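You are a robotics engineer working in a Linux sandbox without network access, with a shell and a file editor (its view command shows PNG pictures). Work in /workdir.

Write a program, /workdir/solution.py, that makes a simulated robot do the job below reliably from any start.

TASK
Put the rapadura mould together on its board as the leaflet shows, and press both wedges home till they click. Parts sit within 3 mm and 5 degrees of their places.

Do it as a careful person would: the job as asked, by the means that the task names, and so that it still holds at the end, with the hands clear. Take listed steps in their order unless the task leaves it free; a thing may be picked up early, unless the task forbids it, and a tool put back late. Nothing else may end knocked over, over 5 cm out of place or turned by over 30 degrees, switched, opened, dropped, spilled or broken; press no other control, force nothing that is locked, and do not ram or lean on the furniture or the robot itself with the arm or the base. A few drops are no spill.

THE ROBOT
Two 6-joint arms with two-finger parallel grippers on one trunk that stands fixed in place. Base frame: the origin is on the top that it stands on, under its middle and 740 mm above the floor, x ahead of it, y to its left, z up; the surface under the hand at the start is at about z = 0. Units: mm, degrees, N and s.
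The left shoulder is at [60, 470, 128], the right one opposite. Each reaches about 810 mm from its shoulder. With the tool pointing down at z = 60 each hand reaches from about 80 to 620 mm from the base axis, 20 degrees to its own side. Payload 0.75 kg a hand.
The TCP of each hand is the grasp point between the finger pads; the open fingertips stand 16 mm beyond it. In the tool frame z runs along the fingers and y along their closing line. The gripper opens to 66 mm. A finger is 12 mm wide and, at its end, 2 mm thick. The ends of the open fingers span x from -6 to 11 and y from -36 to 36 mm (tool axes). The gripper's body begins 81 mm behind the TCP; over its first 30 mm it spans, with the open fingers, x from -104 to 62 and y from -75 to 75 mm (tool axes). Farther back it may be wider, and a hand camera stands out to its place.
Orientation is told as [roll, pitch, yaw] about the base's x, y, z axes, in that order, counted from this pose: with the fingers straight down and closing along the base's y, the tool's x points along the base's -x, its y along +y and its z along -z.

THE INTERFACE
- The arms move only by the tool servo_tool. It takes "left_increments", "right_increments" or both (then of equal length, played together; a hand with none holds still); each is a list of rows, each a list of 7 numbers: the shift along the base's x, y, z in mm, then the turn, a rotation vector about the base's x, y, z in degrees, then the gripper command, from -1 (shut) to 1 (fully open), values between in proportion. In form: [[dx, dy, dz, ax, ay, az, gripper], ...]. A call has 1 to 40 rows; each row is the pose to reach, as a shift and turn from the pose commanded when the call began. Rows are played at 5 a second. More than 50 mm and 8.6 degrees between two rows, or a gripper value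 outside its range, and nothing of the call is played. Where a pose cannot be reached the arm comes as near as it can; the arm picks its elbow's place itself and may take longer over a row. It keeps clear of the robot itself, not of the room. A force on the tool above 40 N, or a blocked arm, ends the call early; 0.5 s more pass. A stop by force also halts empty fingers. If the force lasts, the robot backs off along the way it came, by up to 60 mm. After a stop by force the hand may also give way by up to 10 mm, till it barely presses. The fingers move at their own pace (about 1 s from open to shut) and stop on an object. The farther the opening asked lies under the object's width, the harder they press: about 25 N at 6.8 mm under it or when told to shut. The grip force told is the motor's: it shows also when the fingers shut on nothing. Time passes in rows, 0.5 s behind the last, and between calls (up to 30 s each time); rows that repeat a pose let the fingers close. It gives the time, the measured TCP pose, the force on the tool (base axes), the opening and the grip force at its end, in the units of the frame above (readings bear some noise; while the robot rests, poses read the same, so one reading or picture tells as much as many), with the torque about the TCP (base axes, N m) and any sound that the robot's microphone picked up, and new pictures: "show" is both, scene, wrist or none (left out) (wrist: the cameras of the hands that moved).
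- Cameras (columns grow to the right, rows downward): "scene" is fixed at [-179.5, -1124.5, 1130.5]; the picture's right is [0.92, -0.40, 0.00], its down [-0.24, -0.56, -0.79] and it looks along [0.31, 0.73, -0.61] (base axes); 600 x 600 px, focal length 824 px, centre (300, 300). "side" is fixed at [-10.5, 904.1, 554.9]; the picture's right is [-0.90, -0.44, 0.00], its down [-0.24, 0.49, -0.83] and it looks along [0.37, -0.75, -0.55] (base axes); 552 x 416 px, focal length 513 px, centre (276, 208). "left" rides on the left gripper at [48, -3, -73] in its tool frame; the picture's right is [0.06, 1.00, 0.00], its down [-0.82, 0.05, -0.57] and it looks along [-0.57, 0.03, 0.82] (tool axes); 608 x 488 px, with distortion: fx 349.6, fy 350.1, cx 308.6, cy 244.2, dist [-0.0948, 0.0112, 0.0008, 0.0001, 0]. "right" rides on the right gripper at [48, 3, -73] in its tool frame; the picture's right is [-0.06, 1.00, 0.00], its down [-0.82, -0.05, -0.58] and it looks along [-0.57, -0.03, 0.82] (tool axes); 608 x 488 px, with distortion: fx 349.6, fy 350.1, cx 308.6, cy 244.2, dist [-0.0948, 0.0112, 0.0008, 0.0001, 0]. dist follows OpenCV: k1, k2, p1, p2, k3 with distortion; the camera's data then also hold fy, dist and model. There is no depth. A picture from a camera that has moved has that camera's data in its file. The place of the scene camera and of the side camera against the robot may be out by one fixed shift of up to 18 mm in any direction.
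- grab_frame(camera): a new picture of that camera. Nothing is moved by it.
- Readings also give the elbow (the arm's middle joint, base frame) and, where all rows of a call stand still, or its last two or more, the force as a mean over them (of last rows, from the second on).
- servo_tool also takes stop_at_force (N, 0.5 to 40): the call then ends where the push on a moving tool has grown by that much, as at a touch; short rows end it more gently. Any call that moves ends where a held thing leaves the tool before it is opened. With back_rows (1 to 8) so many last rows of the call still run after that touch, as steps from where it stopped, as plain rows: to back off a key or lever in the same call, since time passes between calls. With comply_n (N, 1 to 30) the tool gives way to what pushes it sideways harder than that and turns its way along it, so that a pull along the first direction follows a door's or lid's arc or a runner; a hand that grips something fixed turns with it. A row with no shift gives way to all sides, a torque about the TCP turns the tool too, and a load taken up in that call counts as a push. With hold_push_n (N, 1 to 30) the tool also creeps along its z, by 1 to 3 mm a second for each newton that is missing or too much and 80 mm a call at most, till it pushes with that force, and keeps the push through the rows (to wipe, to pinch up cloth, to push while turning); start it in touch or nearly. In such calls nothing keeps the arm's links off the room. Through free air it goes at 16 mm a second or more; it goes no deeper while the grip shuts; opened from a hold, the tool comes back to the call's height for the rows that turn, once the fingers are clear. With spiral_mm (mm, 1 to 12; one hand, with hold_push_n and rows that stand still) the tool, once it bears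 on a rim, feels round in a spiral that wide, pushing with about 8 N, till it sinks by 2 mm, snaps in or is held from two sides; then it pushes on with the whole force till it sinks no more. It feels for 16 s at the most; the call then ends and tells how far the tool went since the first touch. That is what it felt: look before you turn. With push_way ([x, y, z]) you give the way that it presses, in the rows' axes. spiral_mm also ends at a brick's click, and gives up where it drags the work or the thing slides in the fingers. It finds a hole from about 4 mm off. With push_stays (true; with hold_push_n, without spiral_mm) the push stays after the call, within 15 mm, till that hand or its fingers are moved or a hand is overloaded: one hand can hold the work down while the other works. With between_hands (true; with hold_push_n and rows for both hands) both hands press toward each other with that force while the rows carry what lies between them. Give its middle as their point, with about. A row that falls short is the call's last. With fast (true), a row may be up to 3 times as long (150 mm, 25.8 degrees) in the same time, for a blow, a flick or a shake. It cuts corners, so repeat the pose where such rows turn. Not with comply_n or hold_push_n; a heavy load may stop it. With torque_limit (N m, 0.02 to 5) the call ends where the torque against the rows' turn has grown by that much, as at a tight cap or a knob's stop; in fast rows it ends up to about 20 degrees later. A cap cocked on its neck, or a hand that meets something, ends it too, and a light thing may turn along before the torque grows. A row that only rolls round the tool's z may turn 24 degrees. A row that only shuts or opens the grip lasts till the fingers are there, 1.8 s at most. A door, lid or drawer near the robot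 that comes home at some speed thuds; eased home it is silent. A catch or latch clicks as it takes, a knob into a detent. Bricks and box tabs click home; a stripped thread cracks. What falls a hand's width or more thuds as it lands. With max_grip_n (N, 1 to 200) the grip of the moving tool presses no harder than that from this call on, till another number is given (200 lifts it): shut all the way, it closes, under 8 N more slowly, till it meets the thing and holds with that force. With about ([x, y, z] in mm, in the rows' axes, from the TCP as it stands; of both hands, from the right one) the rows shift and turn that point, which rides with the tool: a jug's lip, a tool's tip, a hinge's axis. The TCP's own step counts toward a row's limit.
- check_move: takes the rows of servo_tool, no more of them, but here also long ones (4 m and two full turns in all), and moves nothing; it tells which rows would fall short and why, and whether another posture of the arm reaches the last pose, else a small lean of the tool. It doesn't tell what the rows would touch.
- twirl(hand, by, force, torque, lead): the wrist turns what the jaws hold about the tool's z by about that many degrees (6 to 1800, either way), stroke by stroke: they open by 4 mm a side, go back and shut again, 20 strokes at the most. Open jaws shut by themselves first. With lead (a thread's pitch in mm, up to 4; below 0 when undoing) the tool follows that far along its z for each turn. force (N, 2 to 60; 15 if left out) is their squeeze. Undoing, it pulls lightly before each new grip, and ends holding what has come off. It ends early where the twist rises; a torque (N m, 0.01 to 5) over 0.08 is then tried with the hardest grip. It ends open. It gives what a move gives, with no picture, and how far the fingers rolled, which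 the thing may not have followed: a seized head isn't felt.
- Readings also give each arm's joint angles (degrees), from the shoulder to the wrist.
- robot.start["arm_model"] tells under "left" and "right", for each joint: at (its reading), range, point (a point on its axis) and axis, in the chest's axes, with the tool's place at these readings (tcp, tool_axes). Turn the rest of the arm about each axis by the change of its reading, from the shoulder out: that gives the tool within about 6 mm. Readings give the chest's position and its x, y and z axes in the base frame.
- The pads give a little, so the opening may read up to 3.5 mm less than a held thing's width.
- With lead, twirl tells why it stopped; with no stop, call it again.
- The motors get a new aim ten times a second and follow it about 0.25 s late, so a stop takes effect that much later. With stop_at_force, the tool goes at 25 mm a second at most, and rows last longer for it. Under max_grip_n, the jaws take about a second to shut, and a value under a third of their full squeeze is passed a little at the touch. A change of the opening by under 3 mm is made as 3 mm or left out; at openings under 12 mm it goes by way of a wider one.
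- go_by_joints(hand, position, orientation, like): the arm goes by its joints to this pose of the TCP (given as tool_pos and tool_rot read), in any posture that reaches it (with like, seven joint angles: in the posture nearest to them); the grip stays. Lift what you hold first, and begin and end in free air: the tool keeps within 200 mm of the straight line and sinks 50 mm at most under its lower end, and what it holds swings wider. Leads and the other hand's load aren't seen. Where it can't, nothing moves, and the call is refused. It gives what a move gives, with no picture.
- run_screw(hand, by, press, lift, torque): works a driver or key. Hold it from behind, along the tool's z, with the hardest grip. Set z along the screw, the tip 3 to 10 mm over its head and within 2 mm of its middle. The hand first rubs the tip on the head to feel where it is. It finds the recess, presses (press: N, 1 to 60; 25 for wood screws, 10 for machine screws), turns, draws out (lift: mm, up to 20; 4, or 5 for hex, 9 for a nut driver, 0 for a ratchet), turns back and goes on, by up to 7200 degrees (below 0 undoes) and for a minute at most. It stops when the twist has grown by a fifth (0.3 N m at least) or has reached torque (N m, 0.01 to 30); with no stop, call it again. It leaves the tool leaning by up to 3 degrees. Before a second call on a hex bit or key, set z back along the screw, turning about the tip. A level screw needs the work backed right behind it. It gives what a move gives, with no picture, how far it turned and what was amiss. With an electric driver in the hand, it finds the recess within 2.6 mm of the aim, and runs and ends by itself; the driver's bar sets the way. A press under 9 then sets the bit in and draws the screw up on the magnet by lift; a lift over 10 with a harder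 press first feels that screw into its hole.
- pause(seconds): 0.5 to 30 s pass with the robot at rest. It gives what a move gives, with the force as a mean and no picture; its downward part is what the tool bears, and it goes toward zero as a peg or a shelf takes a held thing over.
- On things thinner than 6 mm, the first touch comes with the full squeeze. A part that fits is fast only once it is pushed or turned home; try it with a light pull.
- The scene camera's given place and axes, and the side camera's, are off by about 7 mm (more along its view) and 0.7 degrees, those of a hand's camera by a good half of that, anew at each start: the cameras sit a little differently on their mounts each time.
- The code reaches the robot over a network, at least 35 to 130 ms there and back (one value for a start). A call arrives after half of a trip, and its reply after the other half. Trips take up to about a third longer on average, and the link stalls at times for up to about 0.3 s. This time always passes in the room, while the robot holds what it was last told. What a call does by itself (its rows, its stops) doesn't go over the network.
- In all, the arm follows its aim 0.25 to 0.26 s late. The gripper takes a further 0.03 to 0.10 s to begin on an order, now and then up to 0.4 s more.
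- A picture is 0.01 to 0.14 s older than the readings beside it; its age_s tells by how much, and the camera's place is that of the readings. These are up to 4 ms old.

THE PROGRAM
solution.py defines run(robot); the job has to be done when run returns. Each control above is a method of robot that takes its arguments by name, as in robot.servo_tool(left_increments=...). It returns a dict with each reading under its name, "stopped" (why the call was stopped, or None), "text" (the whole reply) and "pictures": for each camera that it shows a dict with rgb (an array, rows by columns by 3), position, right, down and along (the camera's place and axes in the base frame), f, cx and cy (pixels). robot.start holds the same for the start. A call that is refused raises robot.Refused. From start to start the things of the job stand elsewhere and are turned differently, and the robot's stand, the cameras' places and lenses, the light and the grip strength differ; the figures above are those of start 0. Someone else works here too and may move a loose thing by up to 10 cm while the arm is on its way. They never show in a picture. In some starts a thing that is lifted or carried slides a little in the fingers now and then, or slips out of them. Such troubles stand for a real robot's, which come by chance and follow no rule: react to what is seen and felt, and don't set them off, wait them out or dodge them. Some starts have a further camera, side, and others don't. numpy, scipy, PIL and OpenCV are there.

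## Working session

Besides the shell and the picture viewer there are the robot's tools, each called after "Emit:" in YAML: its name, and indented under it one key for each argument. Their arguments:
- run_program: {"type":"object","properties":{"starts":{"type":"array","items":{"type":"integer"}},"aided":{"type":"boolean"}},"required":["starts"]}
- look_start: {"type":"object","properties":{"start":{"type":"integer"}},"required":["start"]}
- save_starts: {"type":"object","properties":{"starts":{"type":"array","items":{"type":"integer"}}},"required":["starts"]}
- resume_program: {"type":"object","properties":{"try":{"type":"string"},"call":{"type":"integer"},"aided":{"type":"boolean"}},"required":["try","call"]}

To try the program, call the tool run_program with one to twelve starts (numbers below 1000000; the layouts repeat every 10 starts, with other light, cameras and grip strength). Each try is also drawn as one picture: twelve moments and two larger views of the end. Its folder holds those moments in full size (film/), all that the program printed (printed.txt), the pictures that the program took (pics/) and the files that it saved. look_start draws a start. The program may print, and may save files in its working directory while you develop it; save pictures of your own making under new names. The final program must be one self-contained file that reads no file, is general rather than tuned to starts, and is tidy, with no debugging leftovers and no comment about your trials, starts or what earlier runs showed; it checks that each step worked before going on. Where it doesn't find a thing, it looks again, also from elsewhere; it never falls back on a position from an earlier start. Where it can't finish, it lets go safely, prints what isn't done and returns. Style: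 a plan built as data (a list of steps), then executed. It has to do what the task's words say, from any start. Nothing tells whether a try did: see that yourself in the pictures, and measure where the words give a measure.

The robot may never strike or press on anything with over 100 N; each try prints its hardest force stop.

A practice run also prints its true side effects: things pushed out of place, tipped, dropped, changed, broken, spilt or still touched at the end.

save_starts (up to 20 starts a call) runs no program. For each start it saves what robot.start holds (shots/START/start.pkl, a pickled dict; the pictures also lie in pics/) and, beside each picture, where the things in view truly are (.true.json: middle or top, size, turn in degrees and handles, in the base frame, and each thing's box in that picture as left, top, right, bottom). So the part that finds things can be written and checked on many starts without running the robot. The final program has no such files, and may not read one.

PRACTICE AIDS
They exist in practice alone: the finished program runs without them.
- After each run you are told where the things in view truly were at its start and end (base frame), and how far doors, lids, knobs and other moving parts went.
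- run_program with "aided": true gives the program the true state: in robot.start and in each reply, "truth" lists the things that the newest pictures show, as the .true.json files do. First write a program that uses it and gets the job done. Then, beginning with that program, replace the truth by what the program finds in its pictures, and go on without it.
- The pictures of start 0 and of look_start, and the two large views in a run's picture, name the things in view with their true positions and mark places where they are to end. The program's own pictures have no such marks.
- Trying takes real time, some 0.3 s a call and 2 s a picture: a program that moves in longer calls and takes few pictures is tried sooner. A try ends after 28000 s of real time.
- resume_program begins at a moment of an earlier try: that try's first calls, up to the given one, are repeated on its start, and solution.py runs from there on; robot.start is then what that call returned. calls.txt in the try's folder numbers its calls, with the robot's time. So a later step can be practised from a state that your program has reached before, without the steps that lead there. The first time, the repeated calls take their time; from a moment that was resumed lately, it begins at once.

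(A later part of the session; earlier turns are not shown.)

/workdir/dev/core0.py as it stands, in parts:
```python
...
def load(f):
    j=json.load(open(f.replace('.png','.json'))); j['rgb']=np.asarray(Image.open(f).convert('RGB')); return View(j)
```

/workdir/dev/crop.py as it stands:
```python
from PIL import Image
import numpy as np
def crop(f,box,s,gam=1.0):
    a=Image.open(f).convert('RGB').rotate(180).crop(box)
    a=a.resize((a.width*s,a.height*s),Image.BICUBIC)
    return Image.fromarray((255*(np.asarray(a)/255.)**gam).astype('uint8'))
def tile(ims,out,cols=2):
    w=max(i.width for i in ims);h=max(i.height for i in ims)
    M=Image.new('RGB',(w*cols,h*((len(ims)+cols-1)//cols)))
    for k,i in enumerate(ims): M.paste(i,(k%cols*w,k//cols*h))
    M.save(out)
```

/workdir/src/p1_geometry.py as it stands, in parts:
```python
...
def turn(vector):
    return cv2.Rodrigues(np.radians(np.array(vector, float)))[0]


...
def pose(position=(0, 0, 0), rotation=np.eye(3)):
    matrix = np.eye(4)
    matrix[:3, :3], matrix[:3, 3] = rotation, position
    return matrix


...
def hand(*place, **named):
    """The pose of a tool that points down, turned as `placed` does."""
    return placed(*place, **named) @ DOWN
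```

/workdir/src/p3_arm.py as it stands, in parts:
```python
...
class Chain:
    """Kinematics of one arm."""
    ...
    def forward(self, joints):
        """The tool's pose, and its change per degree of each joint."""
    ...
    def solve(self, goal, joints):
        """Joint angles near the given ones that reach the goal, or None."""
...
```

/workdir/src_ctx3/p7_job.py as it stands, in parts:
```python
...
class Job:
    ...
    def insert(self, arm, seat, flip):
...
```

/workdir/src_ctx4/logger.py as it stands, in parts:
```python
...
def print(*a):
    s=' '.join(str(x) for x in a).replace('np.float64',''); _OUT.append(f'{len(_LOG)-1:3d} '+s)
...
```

```bash
cd /workdir; for k in 30 38 43 63 65 68 71; do echo == $k; sed -n '/press wedge 1/,$p' runs/019_start$k/out.txt | grep -E "chose|push|snap|line up"| cut -c1-150 | head -60; done; cat dev/tr.py; cat dev/best.py
```

```text
== 30
291   chose [492.5 -92.3  37. ] [  5.4   0.   57.5  23.5  -0.  178.5] 1.7
309    line up 0.63 [ 2.4  0.7 42.   0.1  0.2 -0.1]
311    push 8 [ 1.1  1.6 -0.1  0.4 -0.2 -0.2] [ 2.4  2.6 15.6]
312    !! None snap 28.9 [337.   36.3  91.5]
312    push 12 [ 0.8  1.8 -0.6  1.  -0.3 -0.1] [-2.8 -5.1 13.8]
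316   chose [ 496.  -145.9   37. ] [11.2  0.  55.9  0.  15.   0. ] 3.4
337    line up 0.77 [ 3.  -0.7 41.9 -0.4 -0.1 -0.1]
339    push 8 [ 0.7 -1.1  0.4  0.   0.1 -0.1] [5.6 4.9 3.6]
340    !! None snap 28.9 [403.   29.3  90.7]
340    push 12 [ 0.6  0.3 -1.6  0.6 -0.2  0. ] [ 1.6  0.1 18.8]
== 38
314   chose [ 524.5 -151.1   37. ] [  5.4   0.   57.5  23.5  -0.  178.5] 1.7
333    line up 0.69 [ 2.2  0.8 43.   0.   0.8 -0.1]
335    push 8 [ 0.3  2.7  0.1  0.8 -0.   0. ] [-0.9 -0.3 14.9]
336    !! None snap 28.8 [288.7  37.   86.8]
336    push 12 [-0.1  2.8 -0.7  1.   0.1 -0.1] [-1.2  0.1 18.9]
340   chose [526.3 -97.5  37. ] [11.2  0.  55.9  0.  15.   0. ] 3.4
364    line up 1.89 [ 3.8 -1.7 44.1 -0.3 -0.4  0. ]
369    line up 0.4 [ 2.4 -0.4 43.2 -0.   0.1 -0. ]
371    push 8 [ 0.1  1.6 -0.3  0.7  0.   0. ] [ 0.9  0.7 14.3]
372    !! None snap 28.8 [354.9  31.   87. ]
372    push 12 [ 0.1  1.6 -1.5  1.  -0.1  0. ] [-1.7 -2.8 18.1]
== 43
438   chose [507.  -93.6  37. ] [  5.4   0.   57.5  23.5  -0.  178.5] 1.8
464    line up 1.93 [ 0.7  0.8 43.1 -0.   0.6 -0.2]
468    line up 0.72 [ 2.6 -0.8 43.1 -0.2  0.  -0.1]
470    push 8 [-0.4  1.5  0.   0.8 -0.1  0.2] [-0.4  1.5 14.6]
471    push 12 [-0.4  2.3 -0.6  1.3 -0.1 -0.3] [ 0.7  1.7 16. ]
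472    !! None snap 28.7 [333.6  35.6  87.5]
472    push 16 [-0.7  1.9 -1.   1.4 -0.2 -0.2] [-0.6 -1.3 20.6]
476   chose [516.2 -41.3  37. ] [  7.1  -0.   57.4  39.   -0.  175.7] 4.6
498    line up 1.58 [ 1.2 -0.9 43.6  0.1  0.2 -0.1]
502    line up 0.75 [ 1.8 -0.2 42.4  0.   0.2  0.1]
504    push 8 [-0.4  1.2  0.3  0.8  0.  -0.3] [ 1.3  1.1 14.3]
505    !! None snap 28.7 [399.8  32.3  90. ]
505    push 12 [-0.5  1.3 -0.8  1.1 -0.1 -0.4] [ 0.8  0.  18.4]
== 63
333   chose [507.2 -93.7  37. ] [  5.4   0.   57.5  23.5  -0.  178.5] 1.8
351    line up 0.65 [ 2.   0.5 42.2  0.   0.6  0. ]
353    !! None snap 28.7 [334.1  31.   85.5]
353    push 8 [ 0.1  0.1 -0.6  0.1  0.1  0.1] [-0.8 -2.5 17.2]
357   chose [516.9 -42.5  37. ] [  7.1  -0.   57.4  39.   -0.  175.7] 4.6
380    line up 0.64 [ 3.   0.3 41.2 -0.2 -0.  -0.3]
382    push 8 [ 0.6  1.8  0.   0.6 -0.2 -0.3] [ 2.   0.  14.4]
383    !! None snap 28.7 [400.4  31.7  84.5]
383    push 12 [ 0.4  2.2 -1.1  0.9 -0.2 -0.4] [ 0.2 -1.4 17.6]
== 65
311   chose [ 461.4 -148.6   37. ] [  3.   0.  57.   0.  -0. 180.] 0.1
332    line up 0.27 [ 2.6  0.3 41.6 -0.  -0.3 -0. ]
334    push 8 [-0.1  0.1  1.2  0.4 -0.   0. ] [2.8 7.3 4.3]
335    !! None snap 28.9 [287.2  36.7  89.9]
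335    push 12 [-0.3  0.2 -0.2  0.7 -0.   0.1] [-0.2  3.6 20.1]
339   chose [463.8 -94.7  37. ] [  5.4   0.   57.5  23.5  -0.  178.5] 1.7
359    line up 0.65 [ 3.1 -0.2 43.4  0.   0.1  0.2]
361    push 8 [-0.1  1.2  0.9  0.7  0.   0. ] [ 3.3  4.2 10.6]
362    !! None snap 28.9 [353.2  35.6  87.5]
362    push 12 [-0.3  2.  -0.5  1.  -0.1 -0.1] [ -7.4 -12.4  11.1]
== 68
349   chose [ 527.1 -151.3   37. ] [  5.4   0.   57.5  23.5  -0.  178.5] 1.7
366    line up 0.8 [ 2.1  0.8 43.1 -0.1  0.3 -0.2]
368    push 8 [ 0.7  1.9  0.3  0.7  0.1 -0.1] [ 0.8  1.6 16.3]
369    !! None snap 28.9 [287.8  35.6  87.1]
369    push 12 [ 0.2  1.7 -0.6  1.1 -0.3 -0.2] [ 0.4 -0.7 19.4]
373   chose [527.3 -97.5  37. ] [11.2  0.  55.9  0.  15.   0. ] 3.4
393    line up 0.52 [ 2.8 -0.5 42.6 -0.4  0.   0.1]
395    push 8 [-0.3  1.2  0.1  0.7 -0.1  0.1] [-2.  -3.7 15.5]
396    !! None snap 28.9 [354.6  29.2  86.5]
396    push 12 [ 0.9  0.3 -1.1  0.8 -0.3 -0.1] [-4.5 -9.7 16.7]
== 71
299   chose [ 527.2 -186.5   37. ] [  5.4   0.   57.5  23.5  -0.  178.5] 1.9
321    line up 0.43 [ 2.6  0.5 48.4  0.1  0.2  0.2]
323    !! None snap 28.8 [336.7  38.2  88.2]
323    push 8 [-0.2  1.3 -0.5  0.4 -0.2 -0.1] [ 2.1  1.8 17.2]
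327   chose [ 502.7 -141.    37. ] [11.2  0.  55.9  0.  15.   0. ] 3.5
347    line up 0.41 [ 2.3 -0.4 44.8  0.1  0.2  0.1]
349    push 8 [ 0.2  0.2  1.7  0.5 -0.2 -0. ] [8.7 9.4 4.8]
350    !! None snap 28.8 [402.9  32.4  86. ]
350    push 12 [ 0.3  1.1  0.   0.9 -0.3  0.1] [ 1.1 -0.5 18.6]
"""tr.py run from to name: truth changes"""
from lib import *
d=glob.glob(f'/workdir/runs/{sys.argv[1]}')[0]; log=pickle.load(open(d+'/log.pkl','rb')); last=set()
for k in range(max(int(sys.argv[2])-1,0),min(int(sys.argv[3])+1,len(log))):
    T={(t['name'],*map(int,t['centre']),int(t['yaw']),t['tilt']) for t in log[k][2].get('truth',[]) if len(sys.argv)<5 or sys.argv[4] in t['name']}
    if T-last and k>=int(sys.argv[2]): print(k,log[k][0][:5],sorted(T-last))
    last|=T
"""best.py run:call ... : last fit of the picture, cropped"""
from lib import *
import cv2
ims=[];sc=1.0
for w in sys.argv[1:]:
    r,k=w.split(':');k=int(k); d=glob.glob(f'/workdir/runs/{r}')[0]; log=pickle.load(open(d+'/log.pkl','rb')); log=load_log(d); F=pickle.load(open(d+'/fits.pkl','rb'))
    k=max(i for i in range(k+1) if log[i][2]['pictures']); p=next(iter(log[k][2]['pictures'].values())); im=(255*(p['rgb']/255.)**.8).astype(np.uint8)
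    fs=[f for f in F if f['call']==k]
    for f,c in ((fs[0],(0,255,255)),(fs[-1],(0,0,255))):
        for u in f['px'].astype(float): cv2.circle(im,tuple(np.round(u*16).astype(int).tolist()),12,c,-1,cv2.LINE_AA,4)
    im=np.ascontiguousarray(im[::-1,::-1]); cv2.putText(im,w+' '+' '.join(f"{f['name'][0]}{f['score']:.2f}/{f['count']}" for f in fs),(4,14),0,.42,(255,255,0),1,cv2.LINE_AA); ims.append(Image.fromarray(im))
tile(ims,'v/m.png',min(3,len(ims)))
```

```bash
cd /workdir/dev; for a in "019_start64 356 389" "019_start66 352 385" "019_start67 310 344" "019_start70 290 376"; do echo == $a; python3 tr.py $a wedge | grep -v holder | cut -c1-160; done; python3 - <<'E'
from lib import *
log=pickle.load(open('/workdir/runs/019_start67/log.pkl','rb'))
print(log[325][2].get('truth'))
E
```

```text
== 019_start64 356 389
356 servo [('wedge', 352, 26, 103, -91, 0)]
357 servo [('wedge', 353, 26, 106, -90, 0)]
359 servo [('wedge', 354, 28, 68, -90, 0)]
360 servo [('wedge', 355, 30, 62, -90, 1)]
361 servo [('wedge', 356, 30, 61, -90, 1)]
364 servo [('wedge', 356, 30, 61, -90, 2)]
366 servo [('wedge', 357, 30, 65, -90, 2)]
367 servo [('wedge', 357, 27, 61, -90, 4)]
386 servo [('wedge', 357, 29, 61, -90, 0)]
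== 019_start66 352 385
352 servo [('wedge', 354, 27, 100, -90, 1)]
353 servo [('wedge', 353, 28, 103, -90, 1)]
355 servo [('wedge', 354, 30, 65, -90, 0)]
356 servo [('wedge', 354, 30, 62, -90, 1)]
357 servo [('wedge', 355, 30, 62, -90, 1)]
359 servo [('wedge', 356, 30, 61, -90, 2)]
362 servo [('wedge', 357, 29, 61, -90, 2)]
363 servo [('wedge', 357, 27, 61, -90, 3)]
== 019_start67 310 344
310 servo [('wedge', 354, 26, 105, -90, 0)]
311 servo [('wedge', 353, 26, 105, -90, 0)]
313 servo [('wedge', 353, 30, 69, -90, 0)]
314 servo [('wedge', 354, 30, 62, -90, 0)]
315 servo [('wedge', 355, 30, 62, -90, 1)]
316 servo [('wedge', 356, 30, 61, -90, 2)]
318 servo [('wedge', 356, 30, 61, -90, 3)]
319 servo [('wedge', 356, 30, 62, -90, 3)]
320 servo [('wedge', 357, 30, 63, -90, 3)]
321 servo [('wedge', 357, 27, 61, -90, 3)]
333 servo [('wedge', 357, 27, 61, -90, 2)]
337 servo [('wedge', 357, 28, 61, -90, 1)]
340 servo [('wedge', 357, 27, 61, -90, 1)]
341 servo [('wedge', 357, 28, 61, -90, 0)]
== 019_start70 290 376
290 servo [('wedge', 403, 25, 105, -90, 1)]
292 servo [('wedge', 403, 30, 68, -90, 0)]
293 servo [('wedge', 404, 30, 62, -90, 0)]
295 servo [('wedge', 405, 30, 62, -90, 1)]
297 servo [('wedge', 405, 30, 61, -90, 2)]
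298 servo [('wedge', 406, 30, 61, -90, 2)]
299 servo [('wedge', 406, 30, 61, -90, 1)]
300 servo [('wedge', 406, 27, 61, -90, 5)]
340 servo [('wedge', 408, 27, 81, -90, 5)]
341 servo [('wedge', 408, 26, 134, -90, 5)]
342 servo [('wedge', 398, 21, 136, -90, 0)]
344 servo [('wedge', 404, 26, 101, -90, 0)]
345 servo [('wedge', 403, 27, 104, -90, 0)]
347 servo [('wedge', 404, 30, 68, -90, 0)]
348 servo [('wedge', 405, 30, 61, -90, 0)]
352 servo [('wedge', 405, 30, 61, -90, 1)]
354 servo [('wedge', 406, 30, 64, -90, 1)]
355 servo [('wedge', 406, 27, 61, -90, 4)]
369 servo [('wedge', 407, 27, 61, -90, 4)]
[{'name': 'long slat', 'centre': [320.0, 151.0, 46.0], 'size': [280.0, 12.0, 41.0], 'yaw': -90.0, 'tilt': 0, 'foot_top_z': [25.0, 66.0]}, {'name': 'long slat', 'centre': [386.0, 151.0, 46.0], 'size': [280.0, 12.0, 41.0], 'yaw': -90.0, 'tilt': 0, 'foot_top_z': [25.0, 66.0]}, {'name': 'long slat', 'centre': [254.0, 151.0, 46.0], 'size': [280.0, 12.0, 41.0], 'yaw': -90.0, 'tilt': 0, 'foot_top_z': [25.0, 66.0]}, {'name': 'cross slat', 'centre': [320.0, 255.0, 48.0], 'size': [184.0, 12.0, 36.0], 'yaw': 0.0, 'tilt': 0, 'foot_top_z': [30.0, 66.0]}, {'name': 'cross slat', 'centre': [320.0, 185.0, 48.0], 'size': [184.0, 12.0, 36.0], 'yaw': -180.0, 'tilt': 0, 'foot_top_z': [30.0, 66.0]}, {'name': 'cross slat', 'centre': [320.0, 115.0, 48.0], 'size': [184.0, 12.0, 36.0], 'yaw': -180.0, 'tilt': 0, 'foot_top_z': [30.0, 66.0]}, {'name': 'cross slat', 'centre': [321.0, 45.0, 48.0], 'size': [184.0, 12.0, 36.0], 'yaw': 0.0, 'tilt': 0, 'foot_top_z': [30.0, 66.0]}, {'name': 'wedge', 'centre': [357.0, 27.0, 61.0], 'size': [21.0, 30.0, 62.0], 'yaw': -90.0, 'tilt': 3, 'foot_top_z': [29.0, 92.0]}, {'name': 'wedge', 'centre': [287.0, 27.0, 61.0], 'size': [21.0, 30.0, 62.0], 'yaw': -90.0, 'tilt': 0, 'foot_top_z':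 [30.0, 92.0]}, {'name': 'wedge holder', 'centre': [482.0, -73.0, 11.0], 'size': [110.0, 44.0, 22.0], 'yaw': -109.0, 'tilt': 0, 'foot_top_z': [0.0, 22.0]}, {'name': 'leaflet', 'centre': [618.0, 242.0, 133.0], 'size': [420.0, 193.0, 265.0], 'yaw': -94.0, 'tilt': 0, 'foot_top_z': [0.0, 265.0]}]
```

```bash
cd /workdir; python3 dev/best.py 019_start67:312 019_start67:325 019_start67:359 019_start69:372 019_start69:406 019_start69:472
```

```text
(no output)
```

View /workdir/v/m.png

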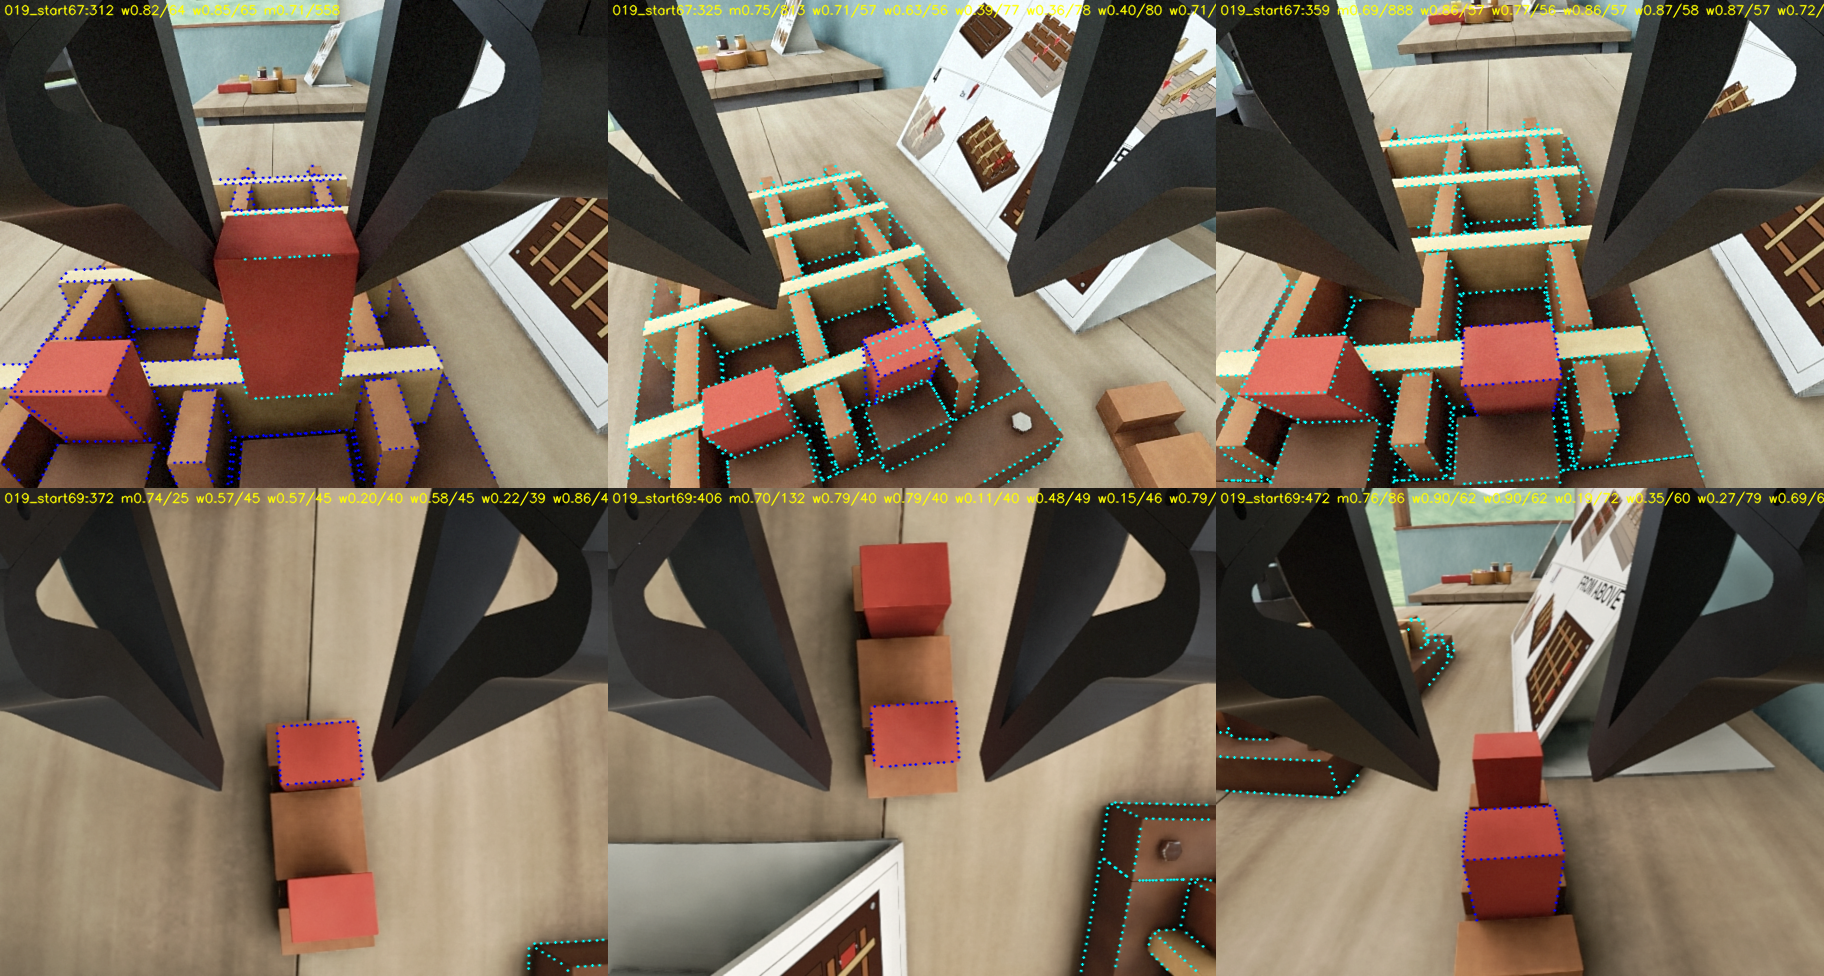

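```bash
cd /workdir/dev; cat > wedges.py <<'E'
from lib import *
import re
for d in sorted(glob.glob(f'/workdir/runs/{sys.argv[1]}_*')):
    log=pickle.load(open(d+'/log.pkl','rb')); out=open(d+'/out.txt').read().split('\n')
    rows=[]
    for l in out:
        m=re.match(r'\s*(\d+)\s+push (\d+) (\[.*?\]) (\[.*\])',l)
        if 'chose' in l: last=l
        if m:
            k=int(m[1]); 
            def w(k):
                T=[t for t in log[k][2].get('truth',[]) if t['name']=='wedge' and 20<t['centre'][1]<36 and t['centre'][2]<75 and t['centre'][0]<420]
                tx=log[k][2]['right_tool_pos'][0]
                if not T: return None
                t=min(T,key=lambda t:abs(t['centre'][0]-tx)); x=t['centre'][0]; x0=min((287,353,337,403),key=lambda a:abs(a-x))
                return f"{x-x0:+.0f},{t['centre'][1]-27:+.0f},{t['centre'][2]-61:+.0f}/{t['tilt']}"
            if m[2]=='8': rows.append([d[-7:], last.split('] [')[1].split()[3:6], w(k-1)])
            rows[-1].append(f"{w(k)}F{float(m[4].strip('[]').split()[2]):.0f}"+('*' if 'snap' in log[k][2].get('heard','') else ''))
    for r in rows: print(*r)
E
python3 wedges.py 018; echo; python3 wedges.py 019
```

```text
start20 ['23.5', '-0.', '178.5]'] -2,+1,+6/0 +0,+1,+1/1F16 +0,+1,+0/1F18*
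start20 ['23.5', '-0.', '178.5]'] +0,+1,+13/1 +0,+2,+1/2F14 +0,+1,+0/2F17*
start30 ['23.5', '-0.', '178.5]'] +0,+2,+6/1 +1,+3,+1/0F16 +1,+3,+1/0F17 +2,+3,+1/0F15 +2,+3,+0/1F16 +2,+3,+0/1F21 +2,+3,+0/1F22
start30 ['23.5', '-0.', '178.5]'] +2,+0,+0/6 +2,+2,+0/2F15 +2,+1,+0/2F14 +3,+2,+0/1F16 +3,+3,+0/0F18 +3,+3,+0/0F24 +3,+3,+0/0F23 +3,+3,+0/0F28 +3,+3,+0/0F27 +3,+3,+0/1F37 +4,+3,+0/1F36
start30 ['23.5', '-0.', '178.5]'] +0,+1,+6/0 +1,+3,+1/3F13 +0,+2,+1/3F18*
start30 ['23.5', '-0.', '178.5]'] +0,+1,+1/0 +0,+2,+1/2F14 +1,+3,+1/3F12 +1,+3,+1/3F16 +0,+2,+1/3F16*
start31 ['23.5', '-0.', '178.5]'] -1,+0,+5/1 +0,+1,+1/1F15 +0,+2,+1/2F16 +0,+2,+0/3F20*
start31 ['0.', '15.', '0.'] +0,+0,+3/1 +0,+1,+1/1F10 +0,+2,+1/1F14 +0,+1,+0/2F20*
start41 ['23.5', '-0.', '178.5]'] +0,-1,+5/1 +1,+2,+1/1F16 +0,+1,+0/1F19*
start41 ['0.', '15.', '0.'] -2,+1,+3/1 +0,+1,+1/1F5 +0,+1,+0/1F20*
start43 ['23.5', '-0.', '178.5]'] +2,+0,+6/1 +3,+2,+0/1F16 +3,+2,+0/1F18 +3,+2,+0/1F20 +3,+3,+0/2F14 +3,+3,+0/2F21 +3,+3,+0/2F20
start43 ['23.5', '-0.', '178.5]'] +3,+0,+0/4 +3,+1,+0/1F11 +3,+2,+0/0F15 +3,+2,+0/0F16 +3,+2,+0/0F16 +3,+2,+0/0F18 +4,+3,+0/1F19 +4,+3,+0/1F29 +4,+3,+0/1F31 +4,+3,+0/1F32 +5,+3,+0/1F2
start43 ['23.5', '-0.', '178.5]'] -1,-1,+5/0 +0,+1,+1/1F16 +0,+1,+1/0F15 +0,+1,+0/1F18*
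start43 ['39.', '-0.', '175.7]'] +0,+0,+4/0 +1,+1,+1/1F15 +1,+1,+1/0F16 +0,+1,+1/1F15 +0,+1,+0/1F21*
start60 ['23.5', '-0.', '178.5]'] +0,+0,+3/0 +0,+0,+1/1F10 +0,+1,+1/1F13 +0,+1,+1/1F16 +0,+1,+0/1F23*
start60 ['23.5', '-0.', '178.5]'] -1,-1,+6/1 +0,+1,+1/1F15 +0,+1,+1/0F17 +0,+1,+1/1F18 +0,+1,+1/1F14 +0,+1,+0/1F16*
start61 ['23.5', '-0.', '178.5]'] +0,+0,+6/0 +0,+1,+1/0F16 +0,+2,+1/1F17 +0,+1,+0/1F21*
start61 ['23.5', '-0.', '178.5]'] +0,+0,+6/0 +0,+1,+1/0F8 +0,+1,+1/0F12 +0,+1,+0/2F19*
start62 ['0.', '-0.', '180.]'] +0,-1,+4/0 +0,+1,+1/0F16 +0,+1,+1/0F10 +0,+1,+1/0F15 +0,+1,+1/1F18 +0,+1,+0/0F18*
start62 ['23.5', '-0.', '178.5]'] +0,-1,+5/0 +0,+1,+1/1F15 +0,+1,+0/1F18*

start30 ['23.5', '-0.', '178.5]'] +0,+2,+4/1 +1,+2,+1/3F16 +0,+2,+1/4F14*
start30 ['0.', '15.', '0.'] +0,+2,+3/2 +0,+2,+2/1F4 +0,+2,+1/3F19*
start38 ['23.5', '-0.', '178.5]'] +1,-1,+6/1 +1,+2,+1/3F15 +0,+2,+1/3F19*
start38 ['0.', '15.', '0.'] +0,+1,+2/1 +1,+3,+1/3F14 +1,+2,+1/4F18*
start43 ['23.5', '-0.', '178.5]'] +0,+0,+5/1 +0,+2,+1/1F15 +0,+2,+1/2F16 +0,+2,+0/2F21*
start43 ['39.', '-0.', '175.7]'] -1,-1,+4/1 +0,+2,+1/2F14 +0,+1,+0/2F18*
start63 ['23.5', '-0.', '178.5]'] +0,+0,+4/1 +0,+1,+0/1F17*
start63 ['39.', '-0.', '175.7]'] +0,+1,+3/0 +0,+2,+1/2F14 +0,+2,+1/3F18*
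start64 ['23.5', '-0.', '178.5]'] +1,-1,+6/1 +1,+2,+1/2F15 +0,+2,+1/2F17 +0,+2,+1/2F17 +0,+2,+1/3F14*
start64 ['0.', '15.', '0.'] +1,+1,+7/0 +2,+3,+1/1F14 +3,+3,+0/1F17 +3,+3,+0/1F15 +3,+3,+0/1F20 +3,+3,+0/2F20 +3,+3,+0/2F22
start64 ['0.', '15.', '0.'] +0,+0,+0/0 +0,+0,+0/0F7 +0,+0,+0/0F20 +0,+0,+0/0F21 +0,+0,+0/0F25 +0,+0,+0/0F29 +0,+0,+0/0F32 +0,+0,+0/0F36 +0,+0,+0/0F39
start64 ['23.5', '-0.', '178.5]'] +0,+2,+6/0 +1,+3,+1/3F15 +0,+2,+1/3F18*
start65 ['0.', '-0.', '180.]'] +0,+0,+2/1 +1,+1,+1/0F4 +0,+1,+0/1F20*
start65 ['23.5', '-0.', '178.5]'] -1,+1,+4/1 +1,+2,+1/1F11 +0,+2,+0/3F11*
start66 ['23.5', '-0.', '178.5]'] +0,+3,+6/1 +0,+3,+1/4F15 +0,+3,+1/4F18*
start66 ['0.', '15.', '0.'] +1,+3,+4/0 +1,+3,+1/1F17 +2,+3,+1/1F18 +2,+3,+1/1F20 +3,+3,+0/2F18 +3,+3,+0/2F21 +3,+3,+0/2F22
start66 ['0.', '15.', '0.'] +0,+0,+0/0 +0,+0,+0/0F11 +0,+0,+0/0F20 +0,+0,+0/0F19 +0,+0,+0/0F22 +0,+0,+0/0F24 +0,+0,+0/0F27 +0,+0,+0/0F32 +0,+0,+0/0F33
start66 ['23.5', '-0.', '178.5]'] -1,+1,+5/0 +1,+3,+1/3F17 +0,+2,+1/3F14*
start67 ['23.5', '-0.', '178.5]'] -1,+1,+6/1 +0,+2,+1/2F16 +0,+3,+1/3F16 +0,+3,+1/4F15 +0,+3,+1/4F20*
start67 ['39.', '-0.', '175.7]'] +0,+3,+8/0 +1,+3,+1/0F13 +2,+3,+1/1F17 +3,+3,+0/2F13 +3,+3,+0/2F16 +3,+3,+0/3F22 +3,+3,+1/3F23
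start67 ['39.', '-0.', '175.7]'] +0,+0,+0/0 +0,+0,+0/0F6 +0,+0,+0/0F15 +0,+0,+0/0F18 +0,+0,+0/0F18 +0,+0,+0/0F18 +0,+0,+0/0F20 +0,+0,+0/0F27 +0,+0,+0/0F28
start67 ['23.5', '-0.', '178.5]'] -1,+3,+7/1 +0,+3,+1/3F16 +0,+2,+1/3F9*
start68 ['23.5', '-0.', '178.5]'] -1,+0,+4/1 +0,+2,+1/2F16 +0,+2,+0/3F19*
start68 ['0.', '15.', '0.'] -2,+2,+3/1 -1,+3,+1/1F16 +0,+2,+1/1F17*
start69 ['39.', '-0.', '175.7]'] +1,+1,+6/1 +1,+2,+1/3F14 +1,+2,+1/4F18*
start70 ['23.5', '-0.', '178.5]'] +0,+0,+2/0 +0,+2,+1/3F16 +0,+2,+1/3F19*
start70 ['0.', '15.', '0.'] +0,+3,+7/0 +1,+3,+1/0F8 +1,+3,+1/0F9 +2,+3,+1/1F15 +2,+3,+1/1F13 +2,+3,+0/2F21 +3,+3,+0/2F18
start70 ['0.', '15.', '0.'] +0,+0,+0/0 +0,+0,+0/0F16 +0,+0,+0/0F19 +0,+0,+0/0F16 +0,+0,+0/0F21 +0,+0,+0/0F22 +0,+0,+0/0F27 +0,+0,+0/0F26 +0,+0,+0/0F32
start70 ['0.', '15.', '0.'] +1,+3,+7/0 +2,+3,+0/0F14 +2,+3,+0/0F13 +2,+3,+0/0F18 +2,+3,+0/0F16 +2,+3,+0/1F19 +3,+3,+0/1F20
start70 ['0.', '15.', '0.'] +0,+0,+0/0 +0,+0,+0/0F10 +0,+0,+0/0F17 +0,+0,+0/0F17 +0,+0,+0/0F20 +0,+0,+0/0F22 +0,+0,+0/0F24 +0,+0,+0/0F25 +0,+0,+0/0F30
start70 ['0.', '15.', '0.'] +1,+3,+4/0 +2,+3,+1/1F7 +3,+3,+0/1F10 +3,+3,+0/1F19 +3,+3,+0/2F15 +3,+3,+0/2F20 +3,+3,+0/2F21
start70 ['0.', '15.', '0.'] +0,+0,+0/0 +0,+0,+0/0F15 +0,+0,+0/0F16 +0,+0,+0/0F19 +0,+0,+0/0F16 +0,+0,+0/0F23 +0,+0,+0/0F23 +0,+0,+0/0F26 +0,+0,+0/0F28
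start70 ['0.', '15.', '0.'] +0,+1,+3/2 +1,+3,+1/3F11 +1,+3,+1/4F15 +0,+2,+1/4F12*
start71 ['23.5', '-0.', '178.5]'] +1,+0,+4/0 +0,+1,+0/1F17*
start71 ['0.', '15.', '0.'] +0,+0,+2/1 +0,+1,+1/0F5 +0,+1,+0/2F19*Traceback (most recent call last):
  File "/workdir/dev/wedges.py", line 18, in <module>
    rows[-1].append(f"{w(k)}F{float(m[4].strip('[]').split()[2]):.0f}"+('*' if 'snap' in log[k][2].get('heard','') else ''))
    ~~~~^^^^
IndexError: list index out of range
```

```bash
cd /workdir/dev; cat lib.py | head -40; cat > stiff.py <<'E'
from lib import *
sys.path.insert(0,'/workdir'); import solution as S
np.set_printoptions(precision=2,suppress=True,linewidth=160)
for run in sys.argv[1:]:
  log=pickle.load(open(f'/workdir/runs/{run}/log.pkl','rb')); st=log[0][2]
  for side in ('right','left'):
    ch=S.Chain(st['arm_model'][side],np.array(st['chest position']))
    def rd(o):
        r,p,y=o[side+'_tool_rot']; return S.hand(*o[side+'_tool_pos'],y,p,r)
    aim=rd(st); L=[];T=[]
    for name,kw,o in log[1:]:
        if name=='servo_tool' and side+'_increments' in kw:
            r=np.array(kw[side+'_increments'][-1]); aim=S.pose(aim[:3,3]+r[:3],S.turn(r[3:6])@aim[:3,:3])
            if o['stopped']: aim=rd(o); continue
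            q=ch.solve(rd(o),np.array(o[side+'_joint angles'])[S.Chain.JOINTS]); qc=None if q is None else ch.solve(aim,q)
            if qc is None: continue
            J=ch.forward(q)[1]  # mm/deg, deg/deg
            tau=np.degrees(J[:3].T@np.array(o[side+'_wrist_force']))/1000+J[3:].T@np.array(o[side+'_wrist_torque'])
            L.append(qc-q);T.append(-tau)
    L=np.array(L);T=np.array(T); K=[];R=[]
    for i in range(6):
        A=np.c_[L[:,i],np.ones(len(L))]; w=np.ones(len(L))
        for _ in range(5):
            c=np.linalg.lstsq(A*w[:,None],T[:,i]*w,rcond=None)[0]; e=A@c-T[:,i]; w=1/np.sqrt(1+(e/(1.5*np.median(abs(e))))**2)
        K.append(c[0]*57.3); R.append(np.corrcoef(L[:,i],T[:,i])[0,1])
    print(run,side,len(L),'K Nm/rad',np.array(K),'r',np.array(R))
E
python3 stiff.py 019_start70 019_start67 019_start64 019_start66
```

```text
import sys,pickle,json,glob,os,time
import numpy as np
from PIL import Image
sys.path.insert(0,'/workdir/dev')
from crop import tile
np.set_printoptions(suppress=True,linewidth=220,precision=2)
def src(*names):
    return ''.join(open(f'/workdir/src/{n}.py').read() for n in names)
def load_log(d):
    log=pickle.load(open(d+'/log.pkl','rb'))
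    files={c:sorted(glob.glob(f'{d}/pics/*_{c}.png'),key=lambda f:int(f.split('/')[-1].split('_')[0])) for c in ('left','right','scene','side')}
    for k,(name,kw,o) in enumerate(log):
        for cam,p in o['pictures'].items():
            if not files[cam]: continue
            f=files[cam].pop(0); p['file']=f; p['rgb']=np.asarray(Image.open(f).convert('RGB'))
            assert np.allclose(json.load(open(f.replace('.png','.json')))['position'],p['position']),f
    return log
SURVEY=sorted(glob.glob('/workdir/runs/00[67]_start*'),key=lambda d:int(d.split('start')[-1]))
def truth(d):
    k=int(d.split('start')[-1])%10
    out={}
    for f in glob.glob(f'/workdir/shots/{k}/pics/*.true.json')+glob.glob(f'/workdir/shots/{k+10}/pics/*.true.json'):
        for t in json.load(open(f))['things']: out[(t['name'],*t['centre'])]=t
    return list(out.values())

def draw(view,items,scale=1.,gam=.7,text='',mask=True):
    import cv2
    im=(255*(view.rgb/255.)**gam).astype(np.uint8)
    if mask: im[cv2.morphologyEx(view.clear,cv2.MORPH_GRADIENT,np.ones((2,2),np.uint8))>0]=(255,0,255)
    im=cv2.resize(im,None,fx=scale,fy=scale,interpolation=cv2.INTER_CUBIC)
    for k,(shape,T) in enumerate(items):
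        P,_=view.edge_points(shape,T,items[:k]+items[k+1:],gap=5)
        for u in view.project(P@T[:3,:3].T+T[:3,3]): cv2.circle(im,tuple(np.round(((u+.5)*scale-.5)*16).astype(int).tolist()),10,(0,255,255),-1,cv2.LINE_AA,4)
    im=np.ascontiguousarray(im[::-1,::-1]); cv2.putText(im,text,(4,14),0,.45,(255,255,0),1,cv2.LINE_AA)
    return Image.fromarray(im)
019_start70 right 166 K Nm/rad [-7.77 39.94 31.46 -0.05 19.59  0.07] r [-0.16  0.64  0.09  0.02  0.14  0.02]
019_start70 left 211 K Nm/rad [25.77 40.   18.51  1.23 13.71  0.13] r [0.39 0.73 0.06 0.02 0.21 0.03]
019_start67 right 115 K Nm/rad [12.4  52.8  50.06 -0.67 -3.68 -0.36] r [ 0.37  0.72  0.3   0.   -0.04 -0.12]
019_start67 left 185 K Nm/rad [ 7.07 36.23 17.34  1.41  5.69 -0.19] r [ 0.22  0.65  0.1   0.14  0.09 -0.1 ]
019_start64 right 152 K Nm/rad [-3.61 27.   34.12  0.57 -6.7  -0.14] r [-0.1   0.58  0.21  0.13 -0.05 -0.16]
019_start64 left 189 K Nm/rad [ 6.63 31.6  48.58 -0.79  3.2   0.18] r [ 0.19  0.57  0.22 -0.   -0.08  0.1 ]
019_start66 right 113 K Nm/rad [-6.58 38.17 41.14  0.44 -0.38  0.03] r [-0.16  0.65  0.24 -0.08  0.03  0.09]
019_start66 left 225 K Nm/rad [ 1.41 51.04 63.19  3.16  0.3   0.08] r [ 0.04  0.68  0.41  0.28 -0.01  0.06]
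```

```bash
cd /workdir/dev; cat > stiff.py <<'E'
from lib import *
import re
sys.path.insert(0,'/workdir'); import solution as S
np.set_printoptions(precision=2,suppress=True,linewidth=160)
DL=[];DT=[]
for d in sorted(glob.glob('/workdir/runs/01[89]_*')):
  log=pickle.load(open(d+'/log.pkl','rb')); st=log[0][2]; out=open(d+'/out.txt').read()
  side='right'
  ch=S.Chain(st['arm_model'][side],np.array(st['chest position']))
  def rd(o):
        r,p,y=o[side+'_tool_rot']; return S.hand(*o[side+'_tool_pos'],y,p,r)
  ks=[int(k) for k in re.findall(r'(\d+)\s+push ',out)]
  aim=rd(st); rec={}
  for k,(name,kw,o) in enumerate(log):
        if name=='servo_tool' and side+'_increments' in kw:
            r=np.array(kw[side+'_increments'][-1]); aim=S.pose(aim[:3,3]+r[:3],S.turn(r[3:6])@aim[:3,:3])
            if o['stopped']: aim=rd(o); continue
            if k not in ks: continue
            q=ch.solve(rd(o),np.array(o[side+'_joint angles'])[S.Chain.JOINTS]); qc=ch.solve(aim,q)
            J=ch.forward(q)[1]
            tau=np.degrees(J[:3].T@np.array(o[side+'_wrist_force']))/1000+J[3:].T@np.array(o[side+'_wrist_torque'])
            rec[k]=qc-q,-tau,q,o[side+'_wrist_force'],o[side+'_wrist_torque']
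  for k in rec:
      if k-1 not in rec and k+5 in rec and k+3 in rec:
          j=k
          while j+1 in rec: j+=1
          DL.append(rec[j][0]-rec[k][0]); DT.append(rec[j][1]-rec[k][1]); print(d[-11:],k,j,'dlag',DL[-1],'dtau',DT[-1])
          if len(DL)<3:
              for i in range(k,j+1): print('     ',*rec[i][:2],rec[i][3],rec[i][4])
DL=np.array(DL);DT=np.array(DT); print((DL*DT).sum(0)/(DL*DL).sum(0)*57.3)
E
python3 stiff.py
```

```text
018_start30 348 353 dlag [ 0.19  1.86 -0.67 -0.24  0.71  0.25] dtau [-0.14  3.02  1.26 -0.18 -0.17  0.03]
      [ 0.56  0.69  1.7  -1.66 -2.7   0.66] [ 0.18  8.97  5.29 -0.31  0.43 -0.06] [0.5, 0.3, 16.3] [-0.34, 0.22, -0.01]
      [ 0.74  1.21  1.5  -1.75 -2.57  0.74] [ 0.27  9.45  5.02 -0.42  0.   -0.12] [-0.7, -2.1, 17.3] [-0.25, 0.34, -0.04]
      [ 0.73  1.68  1.36 -1.69 -2.51  0.86] [-0.53  8.28  2.79 -0.57 -1.32 -0.08] [-5.5, -8.0, 15.4] [-0.05, 0.24, -0.02]
      [ 0.74  2.01  1.13 -1.68 -2.13  0.91] [ 0.77  8.47  2.83 -0.13 -1.25 -0.06] [-3.8, -9.6, 15.6] [0.03, 0.17, -0.01]
      [ 0.77  2.22  1.44 -1.75 -2.59  0.76] [ 0.86 11.57  5.7  -0.27 -0.3  -0.08] [-1.1, -5.1, 21.2] [-0.27, 0.35, 0.0]
      [ 0.75  2.55  1.03 -1.9  -1.99  0.91] [ 0.04 11.99  6.55 -0.49  0.26 -0.03] [-1.0, -2.1, 21.7] [-0.29, 0.29, 0.04]
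018_start30 363 372 dlag [ 0.03  3.8  -0.23 -0.17 -0.26  0.7 ] dtau [ 0.09 11.51  3.48  0.02 -2.19  0.03]
      [ 0.3   1.44  0.64 -1.68 -0.74  0.61] [-0.59  8.3   6.08 -0.21  1.5  -0.04] [1.8, 5.5, 14.8] [-0.25, 0.17, -0.04]
      [ 0.24  2.05  0.26 -1.54 -0.58  0.82] [-0.15  7.66  3.56 -0.09 -0.32 -0.03] [-2.7, -4.3, 13.5] [0.04, 0.05, -0.01]
      [ 0.11  2.44  0.29 -1.76 -0.4   0.94] [-0.85  9.    4.43 -0.35 -0.13 -0.05] [-3.7, -3.5, 15.8] [0.05, 0.07, -0.03]
      [ 0.23  2.84  0.28 -1.69 -0.28  0.97] [-0.38 10.38  5.31 -0.19  0.04 -0.04] [-2.9, -3.8, 18.2] [0.04, 0.08, -0.02]
      [ 0.02  3.11  0.54 -1.73 -0.62  0.69] [-1.28 13.2   8.04 -0.41  0.99 -0.05] [-1.7, 1.7, 23.6] [-0.33, 0.21, -0.05]
      [ 0.06  3.64  0.3  -1.84 -0.5   0.97] [-0.69 12.98  5.97 -0.33 -0.57 -0.1 ] [-5.5, -7.2, 23.0] [-0.03, 0.14, -0.07]
      [ 0.06  3.99  0.41 -1.84 -0.65  1.22] [-1.09 15.7   7.87 -0.4  -0.2  -0.06] [-5.4, -5.7, 28.0] [-0.22, 0.2, -0.04]
      [ 0.06  4.34  0.55 -1.81 -0.94  1.12] [-1.1  14.85  5.89 -0.45 -1.5  -0.03] [-8.7, -11.8, 26.6] [-0.11, 0.22, 0.01]
      [ 0.11  4.82  0.43 -1.93 -0.9   1.05] [-0.66 20.29 10.8  -0.23  0.16 -0.02] [-4.2, -5.2, 36.6] [-0.56, 0.38, -0.01]
      [ 0.33  5.24  0.41 -1.85 -1.    1.31] [-0.5  19.81  9.56 -0.19 -0.69 -0.02] [-6.1, -9.2, 35.9] [-0.56, 0.4, 0.0]
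018_start43 329 334 dlag [ 0.03  2.13 -0.44 -0.57  0.05  0.2 ] dtau [ 0.08  2.18 -1.99 -0.06 -2.34 -0.05]
018_start43 347 355 dlag [-0.12  4.25  0.62  0.04 -0.48 -0.04] dtau [-0.56 11.6   2.9  -0.22 -2.63  0.04]
019_start64 360 365 dlag [ 0.05  1.77  0.12 -0.   -0.54 -0.01] dtau [-0.21  4.19 -0.42 -0.14 -2.21  0.08]
019_start66 356 361 dlag [ 0.07  1.94 -0.49 -0.05  0.36 -0.3 ] dtau [-0.14  2.58 -0.94 -0.09 -1.89  0.05]
019_start67 314 319 dlag [ 0.06  1.48  0.37 -0.19 -0.17 -0.07] dtau [-0.26  5.17  0.38 -0.29 -1.58  0.01]
019_start70 293 298 dlag [ 0.4   1.48  0.3  -0.45 -0.4   0.02] dtau [ 0.74  6.29  3.09 -0.29 -0.05 -0.03]
019_start70 348 353 dlag [ 0.15  1.93 -0.53 -0.13  0.22 -0.29] dtau [-0.18  3.46  0.31 -0.36 -1.52 -0.04]
019_start70 403 408 dlag [ 0.08  1.37  0.21 -0.57 -0.34  0.06] dtau [-0.01  7.88  4.54 -0.63  0.55  0.01]
[ 62.76 149.92  99.53  38.09  67.62   0.53]
```

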